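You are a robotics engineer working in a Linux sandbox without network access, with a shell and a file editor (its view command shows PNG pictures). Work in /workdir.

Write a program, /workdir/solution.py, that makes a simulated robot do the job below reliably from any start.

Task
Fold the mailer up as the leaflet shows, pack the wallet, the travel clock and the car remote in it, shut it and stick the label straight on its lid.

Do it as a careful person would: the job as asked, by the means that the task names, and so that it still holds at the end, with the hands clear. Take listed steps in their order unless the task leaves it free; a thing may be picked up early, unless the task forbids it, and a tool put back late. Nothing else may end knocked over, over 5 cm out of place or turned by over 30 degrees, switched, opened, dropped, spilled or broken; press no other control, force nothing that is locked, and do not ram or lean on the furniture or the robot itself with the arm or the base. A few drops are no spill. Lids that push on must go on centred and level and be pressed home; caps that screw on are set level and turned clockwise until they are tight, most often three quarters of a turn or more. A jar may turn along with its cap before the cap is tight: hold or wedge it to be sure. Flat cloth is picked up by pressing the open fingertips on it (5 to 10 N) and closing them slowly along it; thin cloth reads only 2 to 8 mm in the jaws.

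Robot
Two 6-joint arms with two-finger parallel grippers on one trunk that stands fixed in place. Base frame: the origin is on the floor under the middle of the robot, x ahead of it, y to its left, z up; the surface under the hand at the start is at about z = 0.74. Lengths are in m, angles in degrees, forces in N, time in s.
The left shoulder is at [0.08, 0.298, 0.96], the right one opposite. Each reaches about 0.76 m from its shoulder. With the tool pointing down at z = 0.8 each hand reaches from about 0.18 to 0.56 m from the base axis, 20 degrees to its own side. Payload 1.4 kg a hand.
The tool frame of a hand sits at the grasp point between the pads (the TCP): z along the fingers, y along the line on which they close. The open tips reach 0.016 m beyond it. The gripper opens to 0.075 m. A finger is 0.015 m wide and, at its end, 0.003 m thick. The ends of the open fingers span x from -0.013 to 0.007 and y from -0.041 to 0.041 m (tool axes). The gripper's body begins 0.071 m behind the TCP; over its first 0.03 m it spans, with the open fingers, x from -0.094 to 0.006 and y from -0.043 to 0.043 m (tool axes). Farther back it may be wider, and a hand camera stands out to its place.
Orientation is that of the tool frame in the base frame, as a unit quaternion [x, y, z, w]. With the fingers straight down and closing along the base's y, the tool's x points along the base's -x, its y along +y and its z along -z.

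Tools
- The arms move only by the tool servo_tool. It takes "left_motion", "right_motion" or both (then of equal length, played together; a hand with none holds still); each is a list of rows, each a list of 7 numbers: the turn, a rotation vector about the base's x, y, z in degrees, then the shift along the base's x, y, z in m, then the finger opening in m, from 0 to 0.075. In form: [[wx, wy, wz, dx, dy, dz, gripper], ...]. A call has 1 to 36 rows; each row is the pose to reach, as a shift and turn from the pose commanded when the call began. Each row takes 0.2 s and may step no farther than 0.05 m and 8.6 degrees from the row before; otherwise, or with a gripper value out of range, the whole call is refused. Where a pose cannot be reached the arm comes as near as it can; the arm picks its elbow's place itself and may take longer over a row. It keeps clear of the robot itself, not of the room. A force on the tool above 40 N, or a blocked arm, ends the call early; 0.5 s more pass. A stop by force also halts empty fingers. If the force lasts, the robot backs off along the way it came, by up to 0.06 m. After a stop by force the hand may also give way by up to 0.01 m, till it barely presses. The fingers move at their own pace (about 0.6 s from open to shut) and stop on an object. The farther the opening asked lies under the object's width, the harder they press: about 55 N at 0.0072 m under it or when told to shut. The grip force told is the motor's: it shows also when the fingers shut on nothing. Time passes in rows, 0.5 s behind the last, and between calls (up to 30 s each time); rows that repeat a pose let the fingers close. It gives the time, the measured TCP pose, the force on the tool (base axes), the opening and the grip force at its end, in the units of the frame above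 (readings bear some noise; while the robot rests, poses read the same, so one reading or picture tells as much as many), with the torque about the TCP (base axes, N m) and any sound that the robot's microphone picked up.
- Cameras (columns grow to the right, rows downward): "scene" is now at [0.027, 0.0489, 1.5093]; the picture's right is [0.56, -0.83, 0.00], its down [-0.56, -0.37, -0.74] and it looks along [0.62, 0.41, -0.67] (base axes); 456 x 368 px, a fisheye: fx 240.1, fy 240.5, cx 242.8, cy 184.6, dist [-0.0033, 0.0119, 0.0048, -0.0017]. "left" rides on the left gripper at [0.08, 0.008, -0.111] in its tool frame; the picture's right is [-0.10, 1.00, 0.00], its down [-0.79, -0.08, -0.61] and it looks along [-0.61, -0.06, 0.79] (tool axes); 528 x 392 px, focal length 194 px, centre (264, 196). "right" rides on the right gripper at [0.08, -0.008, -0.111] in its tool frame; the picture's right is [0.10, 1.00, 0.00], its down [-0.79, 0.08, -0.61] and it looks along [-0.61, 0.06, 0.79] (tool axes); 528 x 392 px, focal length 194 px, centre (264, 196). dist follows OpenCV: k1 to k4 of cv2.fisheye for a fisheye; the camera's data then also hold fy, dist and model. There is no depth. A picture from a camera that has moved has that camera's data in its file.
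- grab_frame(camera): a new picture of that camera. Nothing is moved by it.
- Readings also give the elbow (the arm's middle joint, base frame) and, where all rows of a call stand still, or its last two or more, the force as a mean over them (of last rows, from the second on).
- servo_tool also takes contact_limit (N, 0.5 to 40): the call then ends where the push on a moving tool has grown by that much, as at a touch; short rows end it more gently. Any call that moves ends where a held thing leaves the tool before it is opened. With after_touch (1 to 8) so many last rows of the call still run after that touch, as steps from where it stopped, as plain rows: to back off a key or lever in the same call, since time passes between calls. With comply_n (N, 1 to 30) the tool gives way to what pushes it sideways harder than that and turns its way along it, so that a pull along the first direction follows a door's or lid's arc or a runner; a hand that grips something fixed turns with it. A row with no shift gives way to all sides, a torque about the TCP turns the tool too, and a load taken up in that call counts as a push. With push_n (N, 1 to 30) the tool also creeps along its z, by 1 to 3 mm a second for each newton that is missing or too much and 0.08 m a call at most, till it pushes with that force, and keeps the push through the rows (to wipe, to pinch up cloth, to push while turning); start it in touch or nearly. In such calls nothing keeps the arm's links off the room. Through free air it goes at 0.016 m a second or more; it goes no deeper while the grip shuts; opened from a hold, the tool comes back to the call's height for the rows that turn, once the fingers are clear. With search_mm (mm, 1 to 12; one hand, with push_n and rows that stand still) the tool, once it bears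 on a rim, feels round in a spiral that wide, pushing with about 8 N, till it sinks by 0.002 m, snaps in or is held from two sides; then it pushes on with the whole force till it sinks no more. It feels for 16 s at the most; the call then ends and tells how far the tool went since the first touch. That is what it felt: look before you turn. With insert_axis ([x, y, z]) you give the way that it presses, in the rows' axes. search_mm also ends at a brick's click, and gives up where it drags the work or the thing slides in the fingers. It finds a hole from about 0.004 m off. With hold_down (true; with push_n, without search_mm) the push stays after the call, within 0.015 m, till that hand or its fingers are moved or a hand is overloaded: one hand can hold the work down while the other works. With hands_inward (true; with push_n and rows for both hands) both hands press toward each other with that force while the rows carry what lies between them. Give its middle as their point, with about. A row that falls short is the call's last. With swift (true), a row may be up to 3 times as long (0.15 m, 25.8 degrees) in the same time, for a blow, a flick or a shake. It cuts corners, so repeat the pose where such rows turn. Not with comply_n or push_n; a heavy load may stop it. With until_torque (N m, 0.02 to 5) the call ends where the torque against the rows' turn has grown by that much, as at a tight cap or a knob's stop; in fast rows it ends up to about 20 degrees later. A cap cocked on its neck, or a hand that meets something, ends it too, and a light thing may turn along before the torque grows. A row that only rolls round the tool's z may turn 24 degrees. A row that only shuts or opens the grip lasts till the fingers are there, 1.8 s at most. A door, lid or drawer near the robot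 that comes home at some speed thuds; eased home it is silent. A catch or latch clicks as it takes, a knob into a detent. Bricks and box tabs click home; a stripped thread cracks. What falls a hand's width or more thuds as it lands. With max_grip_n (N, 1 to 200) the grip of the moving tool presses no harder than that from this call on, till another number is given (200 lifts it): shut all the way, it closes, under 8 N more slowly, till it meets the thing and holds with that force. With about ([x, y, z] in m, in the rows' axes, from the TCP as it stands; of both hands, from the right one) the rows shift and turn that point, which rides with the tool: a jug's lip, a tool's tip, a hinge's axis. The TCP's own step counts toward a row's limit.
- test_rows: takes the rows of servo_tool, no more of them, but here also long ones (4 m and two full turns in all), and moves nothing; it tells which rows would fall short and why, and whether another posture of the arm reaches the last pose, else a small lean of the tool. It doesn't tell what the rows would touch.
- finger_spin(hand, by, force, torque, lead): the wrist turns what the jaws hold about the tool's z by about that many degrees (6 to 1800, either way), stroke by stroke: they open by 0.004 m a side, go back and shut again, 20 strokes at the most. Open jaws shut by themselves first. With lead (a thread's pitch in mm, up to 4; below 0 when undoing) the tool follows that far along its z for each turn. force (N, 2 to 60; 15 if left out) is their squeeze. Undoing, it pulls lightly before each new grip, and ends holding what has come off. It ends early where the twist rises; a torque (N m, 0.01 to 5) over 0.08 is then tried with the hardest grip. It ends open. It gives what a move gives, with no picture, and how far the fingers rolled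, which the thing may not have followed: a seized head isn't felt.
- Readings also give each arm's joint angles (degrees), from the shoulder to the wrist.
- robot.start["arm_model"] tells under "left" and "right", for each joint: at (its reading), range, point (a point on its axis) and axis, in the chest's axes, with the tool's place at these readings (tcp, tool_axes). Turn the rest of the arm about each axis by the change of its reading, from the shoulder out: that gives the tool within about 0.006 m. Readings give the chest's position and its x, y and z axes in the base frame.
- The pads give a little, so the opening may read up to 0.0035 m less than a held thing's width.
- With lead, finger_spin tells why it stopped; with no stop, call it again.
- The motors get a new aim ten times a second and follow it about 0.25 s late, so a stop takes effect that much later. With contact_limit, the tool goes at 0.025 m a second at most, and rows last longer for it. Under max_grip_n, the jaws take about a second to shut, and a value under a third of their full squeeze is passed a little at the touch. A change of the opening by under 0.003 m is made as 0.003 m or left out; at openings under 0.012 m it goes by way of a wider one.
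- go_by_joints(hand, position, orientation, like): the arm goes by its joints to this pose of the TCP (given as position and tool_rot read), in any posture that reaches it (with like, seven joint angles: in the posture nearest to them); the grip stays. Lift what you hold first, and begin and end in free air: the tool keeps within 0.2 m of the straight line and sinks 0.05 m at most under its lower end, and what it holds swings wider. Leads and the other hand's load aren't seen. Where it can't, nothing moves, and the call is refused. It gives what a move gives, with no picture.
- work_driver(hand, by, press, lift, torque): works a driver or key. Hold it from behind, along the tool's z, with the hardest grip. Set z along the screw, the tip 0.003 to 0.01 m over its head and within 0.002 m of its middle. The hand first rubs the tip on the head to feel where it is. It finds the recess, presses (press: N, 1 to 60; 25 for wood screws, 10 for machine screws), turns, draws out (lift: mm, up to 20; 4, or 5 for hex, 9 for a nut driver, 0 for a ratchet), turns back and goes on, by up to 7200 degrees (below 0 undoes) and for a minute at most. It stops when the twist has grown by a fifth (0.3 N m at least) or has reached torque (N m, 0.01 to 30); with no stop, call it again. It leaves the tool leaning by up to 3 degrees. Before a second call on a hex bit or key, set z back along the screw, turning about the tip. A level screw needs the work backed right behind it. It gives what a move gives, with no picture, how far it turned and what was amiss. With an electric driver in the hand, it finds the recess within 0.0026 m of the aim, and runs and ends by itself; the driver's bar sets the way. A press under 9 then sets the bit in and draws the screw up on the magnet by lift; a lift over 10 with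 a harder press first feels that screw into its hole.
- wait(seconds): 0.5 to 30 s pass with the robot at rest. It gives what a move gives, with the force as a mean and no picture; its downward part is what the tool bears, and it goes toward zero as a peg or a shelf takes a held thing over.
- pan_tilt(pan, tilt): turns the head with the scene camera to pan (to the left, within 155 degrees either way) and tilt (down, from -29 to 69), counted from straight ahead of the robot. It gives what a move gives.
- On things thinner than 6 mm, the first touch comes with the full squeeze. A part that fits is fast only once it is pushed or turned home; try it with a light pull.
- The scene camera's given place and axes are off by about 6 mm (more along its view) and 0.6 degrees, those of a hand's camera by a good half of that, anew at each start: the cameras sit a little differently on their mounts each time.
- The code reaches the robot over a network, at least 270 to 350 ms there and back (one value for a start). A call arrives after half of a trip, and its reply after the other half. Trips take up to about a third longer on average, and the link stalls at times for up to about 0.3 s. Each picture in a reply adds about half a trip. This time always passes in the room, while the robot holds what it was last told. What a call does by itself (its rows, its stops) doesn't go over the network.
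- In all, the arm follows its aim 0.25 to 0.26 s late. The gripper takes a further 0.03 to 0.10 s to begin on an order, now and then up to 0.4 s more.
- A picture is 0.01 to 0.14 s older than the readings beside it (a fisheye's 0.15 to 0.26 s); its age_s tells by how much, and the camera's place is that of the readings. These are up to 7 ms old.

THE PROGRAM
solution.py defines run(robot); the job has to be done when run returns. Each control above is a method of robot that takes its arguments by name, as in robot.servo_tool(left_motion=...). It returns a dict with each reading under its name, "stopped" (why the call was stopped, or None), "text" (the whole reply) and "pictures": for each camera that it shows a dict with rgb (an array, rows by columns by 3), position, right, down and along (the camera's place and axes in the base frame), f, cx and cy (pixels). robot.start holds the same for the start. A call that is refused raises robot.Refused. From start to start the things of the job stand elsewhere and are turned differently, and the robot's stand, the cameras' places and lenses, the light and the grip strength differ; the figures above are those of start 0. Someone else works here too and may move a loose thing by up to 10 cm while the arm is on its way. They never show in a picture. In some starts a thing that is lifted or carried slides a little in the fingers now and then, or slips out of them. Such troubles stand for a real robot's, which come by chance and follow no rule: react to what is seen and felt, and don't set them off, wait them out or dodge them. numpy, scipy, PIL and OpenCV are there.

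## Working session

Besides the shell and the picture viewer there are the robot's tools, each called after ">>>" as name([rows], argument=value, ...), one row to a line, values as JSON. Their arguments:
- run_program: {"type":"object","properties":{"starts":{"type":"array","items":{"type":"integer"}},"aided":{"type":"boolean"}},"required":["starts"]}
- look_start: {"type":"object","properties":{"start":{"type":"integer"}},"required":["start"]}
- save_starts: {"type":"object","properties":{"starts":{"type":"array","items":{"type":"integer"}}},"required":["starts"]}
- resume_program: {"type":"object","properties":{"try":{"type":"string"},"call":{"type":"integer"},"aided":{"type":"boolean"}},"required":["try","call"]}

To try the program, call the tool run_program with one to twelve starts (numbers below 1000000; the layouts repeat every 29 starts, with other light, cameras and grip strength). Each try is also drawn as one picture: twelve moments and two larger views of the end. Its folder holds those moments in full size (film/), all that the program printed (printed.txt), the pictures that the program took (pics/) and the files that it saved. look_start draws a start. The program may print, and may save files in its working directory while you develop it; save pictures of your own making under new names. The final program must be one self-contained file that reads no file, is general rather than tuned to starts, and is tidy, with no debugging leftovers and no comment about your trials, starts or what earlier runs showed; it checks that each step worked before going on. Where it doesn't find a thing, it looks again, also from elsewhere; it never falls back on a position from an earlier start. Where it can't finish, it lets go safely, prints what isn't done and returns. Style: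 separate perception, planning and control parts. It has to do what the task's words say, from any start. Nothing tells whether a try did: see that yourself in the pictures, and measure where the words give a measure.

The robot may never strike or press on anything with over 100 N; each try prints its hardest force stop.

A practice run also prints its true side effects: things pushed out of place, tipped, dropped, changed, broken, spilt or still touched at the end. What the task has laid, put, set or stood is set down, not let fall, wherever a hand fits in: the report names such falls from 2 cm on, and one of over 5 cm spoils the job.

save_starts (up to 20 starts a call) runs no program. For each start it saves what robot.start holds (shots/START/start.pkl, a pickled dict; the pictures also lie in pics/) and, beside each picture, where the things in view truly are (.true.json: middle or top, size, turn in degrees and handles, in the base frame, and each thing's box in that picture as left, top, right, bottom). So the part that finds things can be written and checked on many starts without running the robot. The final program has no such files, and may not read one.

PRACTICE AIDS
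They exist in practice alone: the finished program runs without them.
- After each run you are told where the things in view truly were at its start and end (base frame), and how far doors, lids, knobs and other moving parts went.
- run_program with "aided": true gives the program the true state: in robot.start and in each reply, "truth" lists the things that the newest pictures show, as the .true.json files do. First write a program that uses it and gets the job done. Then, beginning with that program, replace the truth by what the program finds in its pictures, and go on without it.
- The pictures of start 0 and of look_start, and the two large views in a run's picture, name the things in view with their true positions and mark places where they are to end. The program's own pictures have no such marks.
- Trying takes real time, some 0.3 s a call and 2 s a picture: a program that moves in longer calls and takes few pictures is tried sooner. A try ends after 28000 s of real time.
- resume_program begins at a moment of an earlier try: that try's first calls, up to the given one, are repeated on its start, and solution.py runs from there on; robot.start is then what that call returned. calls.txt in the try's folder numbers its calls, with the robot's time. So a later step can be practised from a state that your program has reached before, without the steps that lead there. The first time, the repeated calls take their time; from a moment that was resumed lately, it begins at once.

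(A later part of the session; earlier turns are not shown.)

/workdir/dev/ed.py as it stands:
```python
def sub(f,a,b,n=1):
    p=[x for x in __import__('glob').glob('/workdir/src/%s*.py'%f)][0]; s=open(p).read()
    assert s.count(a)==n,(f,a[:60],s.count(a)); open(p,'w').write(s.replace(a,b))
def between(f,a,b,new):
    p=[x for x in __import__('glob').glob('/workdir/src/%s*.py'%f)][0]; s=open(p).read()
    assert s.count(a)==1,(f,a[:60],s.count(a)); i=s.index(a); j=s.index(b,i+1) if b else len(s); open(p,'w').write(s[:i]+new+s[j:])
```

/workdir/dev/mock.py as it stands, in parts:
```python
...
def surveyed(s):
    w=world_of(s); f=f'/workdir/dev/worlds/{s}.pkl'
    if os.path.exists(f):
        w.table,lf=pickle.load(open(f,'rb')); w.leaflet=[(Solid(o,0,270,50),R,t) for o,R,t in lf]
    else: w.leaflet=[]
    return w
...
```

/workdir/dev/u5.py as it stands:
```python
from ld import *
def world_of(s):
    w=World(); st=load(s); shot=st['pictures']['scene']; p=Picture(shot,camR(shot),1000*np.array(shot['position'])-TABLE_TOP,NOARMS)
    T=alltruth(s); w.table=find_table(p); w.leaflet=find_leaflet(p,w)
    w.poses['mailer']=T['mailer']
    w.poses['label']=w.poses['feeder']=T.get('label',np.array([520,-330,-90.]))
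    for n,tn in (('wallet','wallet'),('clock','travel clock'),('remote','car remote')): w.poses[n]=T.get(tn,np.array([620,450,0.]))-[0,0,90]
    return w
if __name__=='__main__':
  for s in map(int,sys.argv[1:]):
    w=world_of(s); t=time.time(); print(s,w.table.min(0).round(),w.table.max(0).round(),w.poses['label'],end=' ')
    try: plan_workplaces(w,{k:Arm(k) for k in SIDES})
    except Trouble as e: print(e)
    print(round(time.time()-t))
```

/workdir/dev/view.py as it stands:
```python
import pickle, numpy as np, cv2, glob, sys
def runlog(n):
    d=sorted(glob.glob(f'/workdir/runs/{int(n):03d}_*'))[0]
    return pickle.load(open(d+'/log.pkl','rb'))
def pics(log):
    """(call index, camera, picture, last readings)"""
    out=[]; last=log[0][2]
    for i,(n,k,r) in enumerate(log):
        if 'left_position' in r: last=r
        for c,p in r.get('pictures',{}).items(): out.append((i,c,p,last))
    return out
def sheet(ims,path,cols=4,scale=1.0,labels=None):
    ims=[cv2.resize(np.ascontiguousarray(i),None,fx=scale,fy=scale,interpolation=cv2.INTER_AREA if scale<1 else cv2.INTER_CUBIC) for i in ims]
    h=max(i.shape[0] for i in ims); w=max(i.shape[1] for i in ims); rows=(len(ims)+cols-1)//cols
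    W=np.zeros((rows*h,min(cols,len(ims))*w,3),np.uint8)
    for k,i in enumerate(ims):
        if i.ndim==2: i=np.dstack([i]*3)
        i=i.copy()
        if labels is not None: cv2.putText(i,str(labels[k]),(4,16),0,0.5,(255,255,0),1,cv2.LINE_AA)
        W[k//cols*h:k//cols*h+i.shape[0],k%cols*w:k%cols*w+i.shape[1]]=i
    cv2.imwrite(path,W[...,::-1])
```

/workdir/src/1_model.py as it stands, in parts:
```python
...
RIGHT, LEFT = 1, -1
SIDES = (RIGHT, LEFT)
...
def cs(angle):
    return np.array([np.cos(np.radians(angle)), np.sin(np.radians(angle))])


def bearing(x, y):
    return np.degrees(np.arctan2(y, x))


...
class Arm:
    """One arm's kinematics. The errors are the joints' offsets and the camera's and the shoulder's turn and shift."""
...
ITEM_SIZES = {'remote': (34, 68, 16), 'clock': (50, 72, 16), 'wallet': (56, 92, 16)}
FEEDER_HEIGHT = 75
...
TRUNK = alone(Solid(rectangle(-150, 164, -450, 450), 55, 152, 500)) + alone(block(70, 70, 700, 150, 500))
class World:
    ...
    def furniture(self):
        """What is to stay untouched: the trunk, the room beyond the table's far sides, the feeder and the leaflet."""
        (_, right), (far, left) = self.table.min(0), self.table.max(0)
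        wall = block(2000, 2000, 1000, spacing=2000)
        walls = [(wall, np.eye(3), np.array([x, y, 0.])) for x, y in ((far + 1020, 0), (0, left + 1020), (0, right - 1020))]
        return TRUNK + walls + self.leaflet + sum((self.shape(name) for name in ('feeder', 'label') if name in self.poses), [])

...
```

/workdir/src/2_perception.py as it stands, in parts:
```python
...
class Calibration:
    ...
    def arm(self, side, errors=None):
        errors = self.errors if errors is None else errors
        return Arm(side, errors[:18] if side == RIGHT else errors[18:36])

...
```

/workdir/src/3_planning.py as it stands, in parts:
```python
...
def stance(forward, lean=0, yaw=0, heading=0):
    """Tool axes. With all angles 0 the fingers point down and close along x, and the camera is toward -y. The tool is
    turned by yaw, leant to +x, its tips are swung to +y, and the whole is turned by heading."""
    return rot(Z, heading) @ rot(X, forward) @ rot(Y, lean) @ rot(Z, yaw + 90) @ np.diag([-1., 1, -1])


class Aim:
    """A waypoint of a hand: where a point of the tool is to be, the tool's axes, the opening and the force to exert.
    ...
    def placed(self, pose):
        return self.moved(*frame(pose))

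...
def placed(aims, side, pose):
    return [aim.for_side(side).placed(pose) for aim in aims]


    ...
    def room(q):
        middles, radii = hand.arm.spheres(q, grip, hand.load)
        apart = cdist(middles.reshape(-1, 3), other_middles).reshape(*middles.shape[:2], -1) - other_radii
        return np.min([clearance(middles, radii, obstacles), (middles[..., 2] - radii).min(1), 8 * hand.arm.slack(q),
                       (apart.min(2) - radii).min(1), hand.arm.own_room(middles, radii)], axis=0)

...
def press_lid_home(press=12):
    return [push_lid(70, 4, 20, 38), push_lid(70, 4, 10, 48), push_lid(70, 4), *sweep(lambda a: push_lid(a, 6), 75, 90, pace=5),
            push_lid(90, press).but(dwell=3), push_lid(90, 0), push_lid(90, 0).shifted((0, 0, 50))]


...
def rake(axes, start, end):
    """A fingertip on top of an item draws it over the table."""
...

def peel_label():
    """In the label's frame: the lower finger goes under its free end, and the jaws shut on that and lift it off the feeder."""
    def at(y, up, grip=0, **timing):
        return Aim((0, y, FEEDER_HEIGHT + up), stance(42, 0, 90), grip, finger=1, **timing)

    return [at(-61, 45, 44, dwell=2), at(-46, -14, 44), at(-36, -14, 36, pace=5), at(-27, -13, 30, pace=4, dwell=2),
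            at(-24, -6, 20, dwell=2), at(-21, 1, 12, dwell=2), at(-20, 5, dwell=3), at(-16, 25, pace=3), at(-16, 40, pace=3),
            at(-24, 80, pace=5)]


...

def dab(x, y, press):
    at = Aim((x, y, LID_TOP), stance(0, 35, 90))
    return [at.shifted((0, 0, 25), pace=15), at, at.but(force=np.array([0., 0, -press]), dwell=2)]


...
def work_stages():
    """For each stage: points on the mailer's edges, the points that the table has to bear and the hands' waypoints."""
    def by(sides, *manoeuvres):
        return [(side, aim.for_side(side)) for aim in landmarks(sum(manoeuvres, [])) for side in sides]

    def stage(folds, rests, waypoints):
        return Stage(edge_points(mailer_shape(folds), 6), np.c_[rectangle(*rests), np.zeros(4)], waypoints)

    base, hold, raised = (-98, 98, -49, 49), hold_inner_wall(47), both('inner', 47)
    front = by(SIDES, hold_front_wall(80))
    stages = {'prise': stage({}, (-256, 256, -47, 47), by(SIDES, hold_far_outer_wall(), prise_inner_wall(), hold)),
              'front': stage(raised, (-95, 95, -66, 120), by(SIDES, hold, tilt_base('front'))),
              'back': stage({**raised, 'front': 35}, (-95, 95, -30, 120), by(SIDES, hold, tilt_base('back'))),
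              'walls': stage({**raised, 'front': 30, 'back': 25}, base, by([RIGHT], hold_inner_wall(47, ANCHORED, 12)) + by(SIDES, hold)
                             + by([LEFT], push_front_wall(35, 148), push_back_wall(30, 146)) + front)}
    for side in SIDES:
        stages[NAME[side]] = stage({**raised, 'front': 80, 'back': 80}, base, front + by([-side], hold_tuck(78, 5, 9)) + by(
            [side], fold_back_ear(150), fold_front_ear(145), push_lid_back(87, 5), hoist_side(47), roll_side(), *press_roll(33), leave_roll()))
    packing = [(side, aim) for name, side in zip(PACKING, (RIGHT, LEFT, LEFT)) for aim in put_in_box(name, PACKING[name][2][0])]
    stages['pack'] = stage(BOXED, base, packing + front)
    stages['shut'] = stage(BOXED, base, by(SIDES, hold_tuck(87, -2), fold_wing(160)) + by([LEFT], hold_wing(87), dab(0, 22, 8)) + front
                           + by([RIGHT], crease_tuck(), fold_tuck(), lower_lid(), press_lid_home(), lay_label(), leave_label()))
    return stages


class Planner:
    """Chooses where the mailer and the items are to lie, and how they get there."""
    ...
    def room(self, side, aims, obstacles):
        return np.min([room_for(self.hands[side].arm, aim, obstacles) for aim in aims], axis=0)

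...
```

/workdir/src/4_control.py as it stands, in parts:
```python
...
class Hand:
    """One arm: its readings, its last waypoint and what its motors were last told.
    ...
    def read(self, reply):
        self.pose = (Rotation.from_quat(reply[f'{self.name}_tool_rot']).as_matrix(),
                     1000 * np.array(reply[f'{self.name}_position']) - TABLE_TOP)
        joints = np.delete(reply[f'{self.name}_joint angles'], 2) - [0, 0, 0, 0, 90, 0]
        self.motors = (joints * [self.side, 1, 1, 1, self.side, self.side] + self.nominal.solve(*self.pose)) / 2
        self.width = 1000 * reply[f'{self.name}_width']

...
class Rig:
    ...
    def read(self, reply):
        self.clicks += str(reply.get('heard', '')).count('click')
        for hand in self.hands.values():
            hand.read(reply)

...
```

```bash
cd /workdir; sed -n 1,340p src/1_model.py
```

```text
"""Folds the mailer, packs the wallet, the clock and the remote in it, shuts it and sticks the label on its lid.

Lengths are in mm, angles in degrees and forces in N. The world frame is the base frame raised to the table top, and
a pose on the table is (x, y, yaw). The mailer's own frame lies under the middle of its base, with x along its length
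to the right and y toward the lid.

The parts of this file: models, perception, planning, control and the job itself.
"""
import contextlib
import copy
import itertools
import re
from collections import namedtuple
from functools import partial

import cv2
import numpy as np
from scipy.ndimage import map_coordinates
from scipy.sparse.csgraph import dijkstra
from scipy.spatial.distance import cdist
from scipy.spatial.transform import Rotation

X, Y, Z = 0, 1, 2
RIGHT, LEFT = 1, -1
SIDES = (RIGHT, LEFT)
NAME = {RIGHT: 'right', LEFT: 'left'}
TABLE_TOP = np.array([0., 0., 740.])


class Trouble(Exception):
    """A step did not work."""


# ======================================================================================================================
# Models
# ======================================================================================================================

def rot(axis, angle):
    """Rotation matrices about a coordinate axis."""
    cos, sin = cs(angle)
    i, j = (axis + 1) % 3, (axis + 2) % 3
    R = np.zeros(np.shape(angle) + (3, 3))
    R[..., axis, axis] = 1
    R[..., i, i] = R[..., j, j] = cos
    R[..., j, i], R[..., i, j] = sin, -sin
    return R


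def cs(angle):
    return np.array([np.cos(np.radians(angle)), np.sin(np.radians(angle))])


def bearing(x, y):
    return np.degrees(np.arctan2(y, x))


def wrap(angle, period=360):
    return (angle + period / 2) % period - period / 2


def ramp(x, xs, ys):
    return float(np.interp(x, xs, ys))


def unit(v):
    return v / (np.linalg.norm(v, axis=-1, keepdims=True) + 1e-12)


def rotation(vector):
    return Rotation.from_rotvec(np.radians(vector)).as_matrix()


def turn_between(start, end):
    """The rotation vector that takes one set of axes to another."""
    return np.degrees(Rotation.from_matrix(end @ np.swapaxes(start, -1, -2)).as_rotvec())


def apply(R, v):
    return (R @ np.asarray(v, float)[..., None])[..., 0]


def frame(pose):
    """Axes and origin of poses on the table."""
    pose = np.asarray(pose, float)
    return rot(Z, pose[..., 2]), pose * [1, 1, 0]


def to_world(pose, points):
    R, t = frame(pose)
    return np.asarray(points, float) @ np.swapaxes(R, -1, -2) + (t if t.ndim == 1 else t[..., None, :])


def to_local(pose, points):
    R, t = frame(pose)
    return (np.asarray(points, float) - t) @ R


class Arm:
    """One arm's kinematics. The errors are the joints' offsets and the camera's and the shoulder's turn and shift."""

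    JOINTS = (((0, 0, 0), Z), ((20, 0, 0), Y), ((0, 0, 264), Y), ((-60, 0, 245), Y), ((0, 0, 74), X), ((0, 0, 0), Z))
    TOOL = np.array([44.3, 0, 166.2])
    LOW, HIGH = np.array([-148, -88, 14, -88, -88, -118]), np.array([148, 118, 175, 88, 88, 118])
    WEIGHTS = 9.81 * np.array([1.47, 0.98, 0.47, 0.4, 0.7])
    SAG = np.array([0, 0.05, 0.05, 0.48, 1.1, 1.1])            # degrees per N m, beyond the motors' readings
    GIVE = SAG + np.degrees(1 / np.array([80, 80, 80, 16, 11.5, 11]))
    CAMERA_TURN = {LEFT: (-28.47, -31.35, 91.76), RIGHT: (-30.6, -27.71, 81.09)}

    # The body as spheres (x, y, z, radius): of one finger, of the hand and of the links by their number.
    FINGER = np.array([(0, 1, 9, 8), (-6, 2, -3, 11), (-2, 4, -20, 12), (-19, 4, -20, 13), (-2, 7, -38, 14),
                       (-22, 7, -38, 14), (-42, 7, -41, 14), (-4, 12, -53, 16), (-30, 12, -53, 16),
                       (-58, 12, -53, 16), (-84, 12, -54, 15)], float)
    HAND = np.array([(x, y, -73, 19) for x in (-80, -55, -30, -5) for y in (-28, 0, 28)]
                    + [(-44, 0, z, 31) for z in (-100, -125, -150, -175)] + [(-82, 0, -96, 18), (83, 0, -116, 24)]
                    + [(x, 0, -116, 10) for x in (0, 16, 32, 48)], float)
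    LINKS = {1: np.array([(0, 0, z, 45) for z in range(44, 265, 55)], float),
             2: np.array([(-60, 0, z, 36) for z in range(0, 246, 35)], float),
             3: np.array([(0, -15, 0, 38), (0, 15, 0, 38), (-35, 0, 30, 28), (-35, 0, 74, 32), (-58, 0, 74, 32),
                          (-80, 0, 74, 32)], float)}

    def __init__(self, side, errors=np.zeros(18)):
        self.offsets = errors[:6]
        self.camera_axes = rotation(errors[6:9]) @ rotation(self.CAMERA_TURN[side])
        self.camera_place = [80, -8 * side, -111] + errors[9:12]
        self.base_axes = rotation(errors[12:15])
        self.base = [60, -300 * side, 220] + errors[15:]

    def links(self, q):
        """Axes and origin of each link, and last of the tool."""
        R, p, links = self.base_axes, self.base + np.zeros(q.shape[:-1] + (3,)), []
        for j, (offset, axis) in enumerate(self.JOINTS):
            p = p + apply(R, offset)
            R = R @ rot(axis, q[..., j])
            links.append((R, p))
        return links + [(R, p + apply(R, self.TOOL))]

    def tool(self, q):
        return self.links(q)[-1]

    def camera(self, q):
        R, p = self.tool(q)
        return R @ self.camera_axes, p + apply(R, self.camera_place)

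    def solve(self, R, p):
        """Joint angles for poses of the tool, or for the nearest ones where they are too far."""
        wrist = (p - apply(R, self.TOOL) - self.base) @ self.base_axes
        swing = bearing(wrist[..., 0], wrist[..., 1])
        M = rot(Z, -swing) @ self.base_axes.T @ R
        pitch = bearing(M[..., 2, 2], M[..., 0, 2]) % 360
        ahead = np.hypot(wrist[..., 0], wrist[..., 1]) - 20 - 74 * cs(pitch)[1]
        up = wrist[..., 2] - 74 * cs(pitch)[0]
        upper, fore = 264, np.hypot(60, 245)
        span = np.minimum(np.hypot(ahead, up), upper + fore - 1)
        bend = np.degrees(np.arccos(np.clip((span ** 2 - upper ** 2 - fore ** 2) / (2 * upper * fore), -1, 1)))
        shoulder = bearing(up, ahead) - bearing(upper + fore * cs(bend)[0], fore * cs(bend)[1])
        elbow = bend + bearing(245, 60)
        side_bend = -np.degrees(np.arcsin(np.clip(M[..., 1, 2], -1, 1)))
        roll = bearing(M[..., 1, 1], M[..., 1, 0])
        return np.stack([swing, shoulder, elbow, pitch - shoulder - elbow, side_bend, roll], -1)

    def slack(self, q):
        """How far the joints are from their ends, and the arm from full stretch at 3 mm to the degree."""
        reserve = 516 * (1 - cs((q[..., 2] - bearing(245, 60)) / 2)[0]) - 2
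        return np.minimum(np.minimum(q - self.LOW, self.HIGH - q).min(-1), reserve / 3)

    def torques(self, links, point, force, torque=0):
        """The joints' torques (N m) that go with a force at a point of the last link, and a torque on it."""
        return np.stack([((np.cross(point - p, force) / 1000 + torque) * R[..., axis]).sum(-1)
                         for (R, p), (_, axis) in zip(links, self.JOINTS)], -1)

    def sag(self, q):
        """How far the arm's weight bends the links."""
        links = self.links(q)
        p = [origin for _, origin in links]
        middles = [(p[1] + p[2]) / 2, (p[2] + p[3]) / 2, (p[3] + p[4]) / 2, p[4], p[4] + apply(links[5][0], (5, 0, 80))]
        return self.SAG * sum(self.torques(links, middle, (0, 0, -weight)) * (np.arange(6) <= j + 1)
                              for j, (middle, weight) in enumerate(zip(middles, self.WEIGHTS)))

    def from_motors(self, motors):
        return motors + self.offsets + self.sag(motors)

    def to_motors(self, q):
        return q - self.offsets - self.sag(q - self.offsets)

    def spheres(self, q, grip, load=np.zeros((0, 4))):
        """Middles and radii of the spheres that cover the arm and what it holds."""
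        links = self.links(q)
        finger = self.FINGER + [0, grip / 2, 0, 0]
        groups = [(links[j], balls) for j, balls in self.LINKS.items()]
        groups.append((links[-1], np.vstack([self.HAND, finger, finger * [1, -1, 1, 1], load])))
        middles = [balls[:, :3] @ np.swapaxes(R, -1, -2) + p[..., None, :] for (R, p), balls in groups]
        return np.concatenate(middles, -2), np.concatenate([balls[:, 3] for _, balls in groups])

    def own_room(self, middles, radii):
        """How far the hand keeps from its own upper arm and shoulder, given the arm's spheres."""
        upper, first = len(self.LINKS[1]), sum(map(len, self.LINKS.values()))
        hand = middles[..., first:, :]
        to_upper = (np.linalg.norm(hand[..., None, :] - middles[..., None, :upper, :], axis=-1) - radii[:upper]).min(-1)
        to_shoulder = np.linalg.norm(hand - self.base + [0, 0, 10], axis=-1) - 64
        return (np.minimum(to_upper, to_shoulder) - radii[first:] - 4).min(-1)


class Solid:
    """A convex prism with points along its edges. A shape is a list of (solid, axes, origin)."""

    def __init__(self, outline, bottom, top, spacing=5):
        count = len(outline)
        self.outline = np.array(outline, float)
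        self.corners = np.array([(x, y, z) for z in (top, bottom) for x, y in outline], float)
        low, high = self.corners.min(0), self.corners.max(0)
        self.middle, self.half = (low + high) / 2, (high - low) / 2
        ends = [(base + i, base + (i + 1) % count) for base in (0, count) for i in range(count)]
        ends += [(i, i + count) for i in range(count) if top - bottom > 2 * spacing]
        self.starts, finishes = self.corners[np.array(ends).T]
        self.tangents = unit(finishes - self.starts)
        counts = (np.linalg.norm(finishes - self.starts, axis=1) / spacing).astype(int)
        self.edge_of = np.repeat(np.arange(len(ends)), counts)
        along = np.concatenate([(np.arange(n) + 0.5) / max(n, 1) for n in counts])[:, None]
        self.points = self.starts[self.edge_of] * (1 - along) + finishes[self.edge_of] * along

    def distance(self, points):
        """Signed distance of points in the solid's frame from the box around it."""
        beyond = np.abs(points - self.middle) - self.half
        return np.linalg.norm(np.maximum(beyond, 0), axis=-1) + np.minimum(beyond.max(-1), 0)


def rectangle(x0, x1, y0, y1):
    return [(x0, y0), (x1, y0), (x1, y1), (x0, y1)]


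def block(width, length, height, bottom=0, spacing=5):
    return Solid(rectangle(-width / 2, width / 2, -length / 2, length / 2), bottom, bottom + height, spacing)


def moved(shape, R, t):
    return [(solid, R @ axes, R @ origin + t) for solid, axes, origin in shape]


def alone(solid, axes=np.eye(3), origin=(0, 0, 0)):
    return [(solid, axes, np.array(origin, float))]


def corners_of(shape):
    return np.concatenate([solid.corners @ R.T + t for solid, R, t in shape])


def edge_points(shape, every):
    return np.concatenate([solid.points[::every] @ R.T + t for solid, R, t in shape])


Panel = namedtuple('Panel', 'parent hinge axis sense solid')
BOARD = 3


def part(side, name):
    return f'{NAME[side]} {name}'


def mailer_panels():
    """The panels of the flat blank, each after the one on which it hinges."""
    def panel(parent, hinge, axis, sense, outline):
        return Panel(parent, np.array([*hinge, BOARD / 2]), axis, sense, Solid(outline, 0, BOARD))

    tuck = [(83, 215), (83, 260), (77, 274.5), (63, 280.5)]
    ear = np.array([(95, 52.5), (140.6, 57), (140.6, 102.5), (115.6, 117.2), (95, 118.7)])
    wing = np.array([(87, 123), (110, 128.2), (130.3, 142.2), (149.6, 163.5), (149.6, 186.9), (87, 209)])
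    inner = np.array([(176, -46.6), (246.2, -43.6), (246.2, 43.6), (176, 46.6)])
    panels = {'base': panel(None, (0, 0), X, 0, rectangle(-98, 98, -49, 49)),
              'front': panel('base', (0, -49), X, -1, rectangle(-95, 95, -120.7, -49)),
              'back': panel('base', (0, 49), X, 1, rectangle(-95, 95, 49, 120)),
              'lid': panel('back', (0, 120), X, 1, rectangle(-87, 87, 120, 215)),
              'tuck': panel('lid', (0, 215), X, 1, tuck + [(-x, y) for x, y in tuck[::-1]])}
    for side in SIDES:
        for name, parent, x, outline in (('front ear', 'front', 95, ear * [1, -1]),
                                         ('back ear', 'back', 95, ear),
                                         ('wing', 'lid', 87, wing),
                                         ('outer', 'base', 98, np.array(rectangle(98, 170, -50.9, 50.9))),
                                         ('top', part(side, 'outer'), 170, np.array(rectangle(170, 176, -47, 47))),
                                         ('inner', part(side, 'top'), 176, inner)):
            panels[part(side, name)] = panel(parent, (side * x, 0), Y, -side, outline * [side, 1])
    return panels


PANELS = mailer_panels()


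def panel_frames(folds):
    frames = {'base': (np.eye(3), np.zeros(3))}
    for name, panel in PANELS.items():
        if panel.parent:
            R, t = frames[panel.parent]
            fold = rot(panel.axis, panel.sense * folds.get(name, 0))
            frames[name] = R @ fold, R @ (panel.hinge - fold @ panel.hinge) + t
    return frames


def mailer_shape(folds):
    return [(PANELS[name].solid, R, t) for name, (R, t) in panel_frames(folds).items()]


ITEM_SIZES = {'remote': (34, 68, 16), 'clock': (50, 72, 16), 'wallet': (56, 92, 16)}
FEEDER_HEIGHT = 75
SHAPES = {**{name: alone(block(*size, spacing=3)) for name, size in ITEM_SIZES.items()},
          'feeder': alone(block(120, 118, FEEDER_HEIGHT), origin=(0, 48, 0)),
          'label': alone(block(62, 70, 0.3, FEEDER_HEIGHT, spacing=2))}
OPENING = alone(block(170, 84, 1, 72))
TRUNK = alone(Solid(rectangle(-150, 164, -450, 450), 55, 152, 500)) + alone(block(70, 70, 700, 150, 500))


class World:
    """What is known of the things: the table's outline, their poses and the mailer's folds."""

    def __init__(self):
        self.table = np.array(rectangle(150, 900, -750, 750), float)
        self.leaflet = []
        self.poses = {}
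        self.folds = {name: 0. for name in PANELS if name != 'base'}
        self.loose = set()                  # the folds that are creased and free to spring

    def shape(self, name, pose=None):
        shape = mailer_shape(self.folds) if name == 'mailer' else SHAPES[name]
        return moved(shape, *frame(self.poses[name] if pose is None else pose))

    def furniture(self):
        """What is to stay untouched: the trunk, the room beyond the table's far sides, the feeder and the leaflet."""
        (_, right), (far, left) = self.table.min(0), self.table.max(0)
        wall = block(2000, 2000, 1000, spacing=2000)
        walls = [(wall, np.eye(3), np.array([x, y, 0.])) for x, y in ((far + 1020, 0), (0, left + 1020), (0, right - 1020))]
        return TRUNK + walls + self.leaflet + sum((self.shape(name) for name in ('feeder', 'label') if name in self.poses), [])

    def obstacles(self, but=()):
        loose = [name for name in ('mailer', *ITEM_SIZES) if name in self.poses and name not in but]
        return self.furniture() + sum((self.shape(name) for name in loose), [])

    def inside_table(self, points):
        """How far points lie within the table's outline."""
        along = unit(np.roll(self.table, -1, 0) - self.table)
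        inward = along[:, ::-1] * [-1, 1]
        inward *= np.sign(((self.table.mean(0) - self.table) * inward).sum(1))[:, None]
        return (np.asarray(points)[..., :2] @ inward.T - (self.table * inward).sum(1)).min(-1)
```

```bash
cd /workdir/dev; cat > l1.py <<'E'
from ld import *
import mock
for s in range(29):
    w=mock.surveyed(s); print(s,'label',w.poses['label'].round(), 'bearing from base',round(float(bearing(*(w.poses['label'][:2]-Arm(RIGHT).base[:2])))), 'dist',round(float(np.linalg.norm(w.poses['label'][:2]-Arm(RIGHT).base[:2]))), {n[:3]:tuple(w.poses[n].round().astype(int).tolist()) for n in ITEM_SIZES})
E
python l1.py
```

```text
0 label [ 441. -235.  -90.] bearing from base 10 dist 387 {'rem': (407, -110, -40), 'clo': (541, 518, -145), 'wal': (370, 535, -147)}
1 label [ 351. -435.  -96.] bearing from base -25 dist 321 {'rem': (411, -285, -52), 'clo': (296, 175, -35), 'wal': (358, 340, -1)}
2 label [ 463. -438.  -96.] bearing from base -19 dist 426 {'rem': (256, -520, 27), 'clo': (523, 280, -84), 'wal': (307, 388, -91)}
3 label [ 325. -467. -105.] bearing from base -32 dist 313 {'rem': (360, -309, -128), 'clo': (271, 347, 42), 'wal': (261, 142, 83)}
4 label [ 574. -280. -111.] bearing from base 2 dist 514 {'rem': (625, -164, -238), 'clo': (354, 417, -31), 'wal': (523, 448, -155)}
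5 label [ 393. -440.  -80.] bearing from base -23 dist 361 {'rem': (568, -240, -26), 'clo': (497, 348, -172), 'wal': (362, 359, 13)}
6 label [ 580. -202. -108.] bearing from base 11 dist 529 {'rem': (346, -231, -214), 'clo': (527, 546, -90), 'wal': (366, 442, -155)}
7 label [ 514. -169.  -53.] bearing from base 16 dist 473 {'rem': (379, -253, -81), 'clo': (438, 455, -93), 'wal': (243, 495, -77)}
8 label [ 647. -343.  -76.] bearing from base -4 dist 589 {'rem': (494, -431, -161), 'clo': (615, 419, -206), 'wal': (487, 422, 38)}
9 label [ 698. -304.  -85.] bearing from base 0 dist 638 {'rem': (482, -154, 37), 'clo': (620, 450, -90), 'wal': (486, 510, -185)}
10 label [ 423. -480.  -55.] bearing from base -26 dist 405 {'rem': (628, -186, 34), 'clo': (417, 305, -20), 'wal': (545, 191, -126)}
11 label [ 376. -354. -106.] bearing from base -10 dist 321 {'rem': (535, -195, -56), 'clo': (325, 330, -40), 'wal': (401, 490, 63)}
12 label [ 522. -246.  -95.] bearing from base 7 dist 465 {'rem': (650, -72, -238), 'clo': (608, 614, 52), 'wal': (461, 493, -136)}
13 label [ 496. -341.  -71.] bearing from base -5 dist 438 {'rem': (733, -82, -82), 'clo': (695, 400, -194), 'wal': (491, 461, -163)}
14 label [ 518. -360.  -98.] bearing from base -7 dist 462 {'rem': (400, -296, -79), 'clo': (518, 319, -255), 'wal': (433, 174, -19)}
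15 label [ 510. -266.  -85.] bearing from base 4 dist 451 {'rem': (220, -339, -13), 'clo': (315, 443, -214), 'wal': (241, 212, -192)}
16 label [ 551. -308.  -91.] bearing from base -1 dist 491 {'rem': (751, -89, 28), 'clo': (524, 363, -139), 'wal': (632, 443, -35)}
17 label [ 537. -186. -105.] bearing from base 13 dist 490 {'rem': (379, -310, -257), 'clo': (337, 454, 43), 'wal': (482, 279, -51)}
18 label [ 378. -280.  -89.] bearing from base 4 dist 319 {'rem': (237, -195, 25), 'clo': (358, 432, 58), 'wal': (336, 557, -237)}
19 label [ 394. -334.  -87.] bearing from base -6 dist 336 {'rem': (536, -138, -95), 'clo': (509, 454, 33), 'wal': (546, 337, -243)}
20 label [ 564. -142. -106.] bearing from base 17 dist 528 {'rem': (375, -128, -210), 'clo': (628, 580, -117), 'wal': (554, 394, -93)}
21 label [ 574. -328.  -94.] bearing from base -3 dist 515 {'rem': (388, -239, -40), 'clo': (507, 482, 80), 'wal': (315, 351, 29)}
22 label [ 571. -322.  -54.] bearing from base -2 dist 511 {'rem': (271, -224, 42), 'clo': (415, 420, -28), 'wal': (286, 390, -28)}
23 label [ 469. -274.  -67.] bearing from base 4 dist 410 {'rem': (245, -163, -57), 'clo': (485, 479, -47), 'wal': (332, 569, -88)}
24 label [ 609. -213. -125.] bearing from base 9 dist 556 {'rem': (569, -93, -38), 'clo': (589, 369, -4), 'wal': (507, 495, 40)}
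25 label [ 455. -386.  -92.] bearing from base -12 dist 404 {'rem': (456, -109, -49), 'clo': (502, 560, -170), 'wal': (357, 412, -23)}
26 label [ 520. -330.  -90.] bearing from base -4 dist 461 {'rem': (384, -200, -131), 'clo': (459, 412, -130), 'wal': (366, 340, 1)}
27 label [ 583. -244. -101.] bearing from base 6 dist 526 {'rem': (663, -64, -229), 'clo': (579, 385, -180), 'wal': (441, 476, -215)}
28 label [ 542. -422. -120.] bearing from base -14 dist 497 {'rem': (401, -260, -194), 'clo': (407, 375, -45), 'wal': (560, 194, -187)}
```

```bash
cd /workdir; python - <<'E'
exec(open('/workdir/dev/ed.py').read())
between(3,"def peel_label():","def dab(x, y, press):",'''def peel_label(pinch):
    """In the label's frame: the lower finger goes under its free end, and the jaws shut on that and lift it off the feeder."""
    def at(y, up, grip=0, **timing):
        return Aim((0, y, FEEDER_HEIGHT + up), stance(42, *pinch), grip, finger=np.sign(pinch[1]), **timing)

    return [at(-61, 45, 44, dwell=2), at(-46, -14, 44), at(-36, -14, 36, pace=5), at(-27, -13, 30, pace=4, dwell=2),
            at(-24, -6, 20, dwell=2), at(-21, 1, 12, dwell=2), at(-20, 5, dwell=3), at(-16, 25, pace=3), at(-16, 40, pace=3),
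            at(-24, 80, pace=5)]


# The leans and yaws with which the right hand can pinch the label, the best first.
PINCHES = ((0, 90), (-12, 90), (0, -90), (12, -90), (-24, 90), (24, -90), (-12, -90), (12, 90))
LABEL_SPOT = 15
LID_TOP = 74
LABEL_LOAD = np.array([[0, 0, 40, 42.]])


def over_lid(pinch, y, z, grip=0, **timing):
    return Aim((LABEL_SPOT, y, z), stance(58, *pinch), grip, finger=np.sign(pinch[1]), **timing)


def lay_label(pinch):
    at = partial(over_lid, pinch)
    return [at(-15, 160), at(-15, 120, dwell=2), at(-15, 106, pace=3), at(-20, 96, pace=3), at(-24, 86, pace=3),
            at(-25, 80, pace=3, dwell=1)]


def leave_label(pinch):
    at = partial(over_lid, pinch)
    return [at(-25, 80, 8, dwell=3), at(-47, 79, 8, pace=3), at(-75, 110, 8)]


''')
sub(3,", press_lid_home(), lay_label(), leave_label()))",", press_lid_home()))")
E
cat dev/ed.py; cat dev/ld.py; grep -n "def dab" -B3 -A3 src/3_planning.py
cd dev; cat > l2.py <<'E'
from ld import *
import mock
P=[(l,y) for y in (90,-90) for l in (-24,-12,0,12,24)]
print('   ',P)
H={k:Hand(k) for k in SIDES}
for s in range(29):
    w=mock.surveyed(s); pl=Planner.__new__(Planner); pl.world=w; pl.hands=H
    obs=[o for o in w.furniture()][:-2]
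    print(s,w.poses['label'].round(),[round(float(pl.room(RIGHT,placed(peel_label(p),RIGHT,w.poses['label']),obs))) for p in P])
for pose in ([410,35,-90],[410,-25,-90],[410,-85,-90],[410,35,-75],[410,-25,-75],[410,-65,-75],[410,100,-90],[450,35,-90],[370,35,-90]):
    print(pose,[round(float(pl.room(RIGHT,placed(lay_label(p)+leave_label(p),RIGHT,np.array(pose,float)),TRUNK))) for p in P])
E
python l2.py
```

```text
def sub(f,a,b,n=1):
    p=[x for x in __import__('glob').glob('/workdir/src/%s*.py'%f)][0]; s=open(p).read()
    assert s.count(a)==n,(f,a[:60],s.count(a)); open(p,'w').write(s.replace(a,b))
def between(f,a,b,new):
    p=[x for x in __import__('glob').glob('/workdir/src/%s*.py'%f)][0]; s=open(p).read()
    assert s.count(a)==1,(f,a[:60],s.count(a)); i=s.index(a); j=s.index(b,i+1) if b else len(s); open(p,'w').write(s[:i]+new+s[j:])
import sys,glob,pickle,time; sys.path.insert(0,'/workdir/dev')
for _f in sorted(glob.glob('/workdir/src/[0-9]*.py')): exec(compile(open(_f).read(),_f,'exec'))
np.set_printoptions(suppress=True,precision=2,linewidth=200)
from view import sheet, runlog, pics
from util import camR, truth, load
def overlay(p,shape,scale=2,col=(255,255,0),im=None):
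    if im is None: im=cv2.resize(np.clip(p.rgb,0,255).astype(np.uint8),None,fx=scale,fy=scale,interpolation=cv2.INTER_CUBIC)
    o,l,u,n=p.silhouette(shape)
    for a in u: cv2.circle(im,tuple((((a+.5)*scale-.5)*8).astype(int)),5,col,-1,cv2.LINE_AA,3)
    return im
NOARMS=(np.zeros((0,3)),np.zeros(0))
import wrap as W
def logof(n,start=None):
    return W.read(sorted(glob.glob(f'/workdir/runs/{int(n):03d}_start{"*" if start is None else start}/log.bin'))[0])
def grabs(log):
    """(call, camera, shot, hands' motors, widths)"""
    H={s:Hand(s) for s in SIDES}; out=[]
    for i,n,k,r in log:
        if n=='mark': continue
        if 'left_position' in r:
            for h in H.values(): h.read(r)
        if n=='grab_frame':
            c=k['camera']; out.append((i,{'left':LEFT,'right':RIGHT}.get(c,c),r['pictures'][c],{s:H[s].motors for s in SIDES},{s:H[s].width for s in SIDES}))
    return out
def picture_of(g,cal,tint=None):
    i,c,shot,m,w=g; arms=[np.concatenate(x) for x in zip(*(cal.arm(s).spheres(cal.arm(s).from_motors(m[s]),w[s]) for s in SIDES))]
    if c=='scene':
        state=camR(shot),1000*np.array(shot['position'])-TABLE_TOP; place=cal.scene(*state)
    else: state=m[c]; place=cal.arm(c).camera(cal.arm(c).from_motors(state))
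    return Picture(shot,*place,arms,tint),state
def alltruth(s):
    return {n:np.array([1000*t['centre'][0],1000*t['centre'][1],t['yaw']]) for n,t in truth(s%29).items() if 'yaw' in t and 'centre' in t}
import types
_m=types.ModuleType('sol'); _m.__dict__.update(globals()); sys.modules['sol']=_m
def job_of(run,start,k):
    return pickle.load(open(glob.glob(f'/workdir/runs/{int(run):03d}_start{start}/ck{k}.pkl')[0],'rb'))[0]
547-    return [at(-25, 80, 8, dwell=3), at(-47, 79, 8, pace=3), at(-75, 110, 8)]
548-
549-
550:def dab(x, y, press):
551-    at = Aim((x, y, LID_TOP), stance(0, 35, 90))
552-    return [at.shifted((0, 0, 25), pace=15), at, at.but(force=np.array([0., 0, -press]), dwell=2)]
553-
    [(-24, 90), (-12, 90), (0, 90), (12, 90), (24, 90), (-24, -90), (-12, -90), (0, -90), (12, -90), (24, -90)]
0 [ 441. -235.  -90.] [62, 64, 66, 61, 55, 13, 46, 57, 62, 64]
1 [ 351. -435.  -96.] [16, 9, 15, -12, -65, 11, 28, 34, 46, 45]
2 [ 463. -438.  -96.] [63, 65, 58, 35, 4, 65, 65, 64, 62, 59]
3 [ 325. -467. -105.] [15, 6, 10, -5, -59, 6, 16, 19, 27, 30]
4 [ 574. -280. -111.] [48, 54, 58, 60, 61, -34, -2, 21, 37, 50]
5 [ 393. -440.  -80.] [24, -1, -34, -77, -127, 48, 66, 65, 62, 58]
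6 [ 580. -202. -108.] [30, 51, 56, 59, 60, -60, -24, 1, 19, 32]
7 [ 514. -169.  -53.] [60, 46, 28, 4, -29, 63, 63, 61, 58, 54]
8 [ 647. -343.  -76.] [54, 52, 40, 23, -1, 56, 55, 52, 48, 21]
9 [ 698. -304.  -85.] [45, 48, 50, 51, 49, 51, 51, 49, 45, 22]
10 [ 423. -480.  -55.] [-90, -126, -166, -185, -153, 64, 61, 57, 44, -32]
11 [ 376. -354. -106.] [63, 52, 29, 17, 15, 14, 18, 16, 25, 33]
12 [ 522. -246.  -95.] [57, 60, 62, 64, 64, 16, 42, 62, 63, 61]
13 [ 496. -341.  -71.] [51, 35, 13, -15, -55, 65, 64, 63, 60, 55]
14 [ 518. -360.  -98.] [60, 62, 63, 64, 64, 64, 64, 63, 62, 60]
15 [ 510. -266.  -85.] [60, 63, 64, 64, 64, 64, 64, 64, 63, 60]
16 [ 551. -308.  -91.] [58, 60, 62, 63, 62, 62, 63, 62, 60, 58]
17 [ 537. -186. -105.] [48, 55, 59, 61, 62, -65, -27, 0, 20, 34]
18 [ 378. -280.  -89.] [56, 42, 23, 15, 18, 25, 15, 18, 31, 54]
19 [ 394. -334.  -87.] [47, 30, 24, 29, 4, 23, 27, 42, 66, 64]
20 [ 564. -142. -106.] [11, 49, 55, 58, 60, -85, -46, -17, 3, 17]
21 [ 574. -328.  -94.] [56, 59, 61, 61, 61, 61, 61, 61, 59, 56]
22 [ 571. -322.  -54.] [1, -15, -39, -72, -114, 60, 58, 55, 49, 5]
23 [ 469. -274.  -67.] [64, 54, 32, 4, -34, 66, 65, 64, 62, 59]
24 [ 609. -213. -125.] [-5, -1, 45, 53, 57, -134, -92, -58, -33, -16]
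25 [ 455. -386.  -92.] [64, 65, 66, 45, 14, 66, 66, 65, 64, 61]
26 [ 520. -330.  -90.] [60, 62, 64, 64, 52, 64, 64, 63, 62, 59]
27 [ 583. -244. -101.] [50, 55, 58, 60, 61, -2, 24, 43, 57, 58]
28 [ 542. -422. -120.] [53, 58, 60, 62, 62, 0, 28, 47, 61, 60]
[410, 35, -90] [29, 25, 19, 18, 19, -175, -126, -66, -25, 1]
[410, -25, -90] [29, 25, 19, 18, 19, -176, -103, -45, -7, 10]
[410, -85, -90] [29, 25, 19, 18, 19, -146, -71, -18, 11, 3]
[410, 35, -75] [18, 16, 19, 26, 28, -82, -26, 9, 31, 32]
[410, -25, -75] [18, 16, 19, 26, 27, -55, -4, 28, 27, 30]
[410, -65, -75] [18, 16, 19, 26, 17, -33, 14, 18, 14, 22]
[410, 100, -90] [-24, 25, 19, 18, 19, -179, -145, -83, -39, -11]
[450, 35, -90] [29, 51, 50, 49, 39, -163, -94, -42, -8, 12]
[370, 35, -90] [-5, -4, -4, -5, -4, -186, -164, -98, -46, -13]
```

```bash
cd /workdir/dev; cat > l3.py <<'E'
from ld import *
import mock
H={k:Hand(k) for k in SIDES}
def low(aim):
    R,p=aim.tool; return (Arm.HAND[:,:3]@R[2]+p[2]-Arm.HAND[:,3]).min()
for s in (13,16,27):
    w=mock.surveyed(s); pl=Planner.__new__(Planner); pl.world=w; pl.hands=H
    st=w.poses['remote']; hd=bearing(*(st[:2]-H[1].arm.base[:2])); print(s,st,hd,np.linalg.norm(st[:2]-H[1].arm.base[:2]))
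    for back in (0,8):
      res=[]
      for lead in (30,42,48,52,58,62,66):
        for yaw in (0,45,-45,70,-70,90,-90,105,-105):
            for sw in (-24,-12,0,12,24):
                a=st-np.r_[back*cs(hd),0]
                aims=rake(stance(lead,0,yaw,hd-90+sw),a,a-np.r_[175*cs(hd),0])
                res.append((round(float(pl.room(RIGHT,aims,w.furniture()))),round(float(low(aims[1]))),lead,yaw,sw))
      print(back,sorted([r for r in res if r[1]>8],reverse=True)[:12])
E
python l3.py; grep -n "def close_up" -A32 ../src/2_perception.py; grep -l "rak" ../runs/*/dev.txt | tail
```

```text
13 [733. -82. -82.] 17.948317783915144 707.427028038935
0 [(35, 20, 58, -90, -24), (35, 17, 62, -70, -24), (34, 23, 58, -70, -24), (34, 14, 62, -90, -24), (34, 11, 66, -70, -24), (30, 30, 52, -90, -24), (30, 11, 66, 70, -12), (29, 12, 58, -45, -12), (28, 11, 66, -70, -12), (27, 17, 62, -70, -12), (27, 14, 62, 90, -12), (27, 14, 62, -90, -12)]
8 [(36, 23, 58, -70, -24), (36, 20, 58, -90, -24), (36, 17, 62, -70, -24), (36, 14, 62, -90, -24), (35, 11, 66, -70, -24), (34, 12, 58, -45, -12), (32, 30, 52, -90, -24), (32, 14, 62, 90, -12), (32, 12, 58, 45, 0), (32, 12, 58, -45, -24), (32, 11, 66, 70, -12), (31, 17, 62, 70, -12)]
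16 [751. -89.  28.] 16.980289817914105 722.4970588175429
0 [(25, 11, 66, -70, -24), (24, 14, 62, -90, -24), (23, 17, 62, -70, -24), (22, 20, 58, -90, -24), (21, 17, 62, 70, 0), (20, 23, 58, -70, -24), (20, 11, 66, 70, 0), (16, 23, 58, 70, 0), (16, 14, 52, 105, 0), (15, 30, 52, -90, -24), (15, 14, 52, 105, 12), (15, 11, 66, 70, -12)]
8 [(28, 11, 66, -70, -24), (27, 14, 62, -90, -24), (26, 17, 62, -70, -24), (25, 20, 58, -90, -24), (24, 14, 52, 105, 0), (23, 23, 58, 70, 0), (23, 23, 58, -70, -24), (23, 11, 66, 70, -12), (22, 17, 62, 70, 0), (21, 30, 52, -90, -24), (21, 11, 66, 70, 0), (20, 14, 62, 90, -12)]
27 [ 663.  -64. -229.] 21.374204822925275 647.5376436933994
0 [(41, 19, 48, 0, 0), (41, 19, 48, 0, -12), (40, 12, 58, 45, -12), (39, 37, 48, -45, -24), (39, 12, 58, 45, -24), (38, 31, 42, 105, -12), (38, 27, 52, 45, -12), (38, 23, 58, 70, -24), (37, 51, 42, -45, -12), (37, 37, 48, 45, -12), (37, 32, 52, 70, -24), (37, 21, 48, 105, -24)]
8 [(43, 19, 48, 0, 0), (42, 27, 52, 45, -12), (42, 19, 48, 0, -12), (42, 12, 58, 45, -12), (41, 37, 48, 45, -12), (40, 19, 48, 0, -24), (40, 12, 58, 45, -24), (39, 27, 52, 45, -24), (39, 23, 58, 70, -24), (39, 17, 62, 70, -24), (38, 51, 42, -45, -24), (38, 32, 52, 70, -24)]
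416:    def close_up(self, name, side):
417-        """Measures the pose of an item or the label with a hand's camera. Tells whether it is about where it was."""
418-        picture, = self.pictures(side)
419-        pose = self.search(name, picture, self.world.poses[name], (24, 24), 15, 5, 0.4)
420-        if pose is not None:
421-            self.world.poses[name] = self.refine(name, [picture], pose, (7, 4, 3), (5, 5, 5)).values
422-        return pose is not None
423-
424-    def sees_in_box(self, name):
425-        """Whether enough of an item's colour shows in the box's opening."""
426-        (picture,), pose = self.pictures('scene'), self.world.poses['mailer']
427-        opening, item = picture.cover(moved(OPENING, *frame(pose))), picture.cover(self.world.shape(name, pose))
428-        self.score = picture.layers[LOOKS[name].colour][opening].sum() / item.sum()
429-        return self.score > 0.12
430-
431-    def find_stuck_label(self, guess):
432-        """The pose of the label on the lid, near a guess, or None."""
433-        pictures = self.pictures('scene', *SIDES)
434-        found = self.refine('label', pictures, self.refine('label', pictures[:1], guess).values, (5, 3))
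435-        self.score = found.share
436-        return found.values if found.count > 40 and found.share > 0.5 else None
437-
438-    def track_mailer(self, pictures, scans):
439-        """Measures the mailer's pose and folds. scans gives the angles to try for the folds that may have changed much."""
440-        world = self.world
441-        loose = [name for name in PANELS if name in scans or name in world.loose]
442-        pose, folds = world.poses['mailer'], dict(world.folds)
443-        for reach, turn in ((0, 0), (40, 10), (160, 40), (200, 180)):
444-            guess = self.search('mailer', pictures[0], pose, (reach, reach), turn, 5) if reach else pose
445-            if guess is None:
446-                continue
447-            world.poses['mailer'] = guess
448-            world.poses['mailer'] = self.fit_mailer(pictures, [], (12, 7, 4)).values
../runs/097_start24/dev.txt
../runs/099_start6/dev.txt
../runs/099_start8/dev.txt
../runs/109_start11/dev.txt
../runs/115_start24/dev.txt
```

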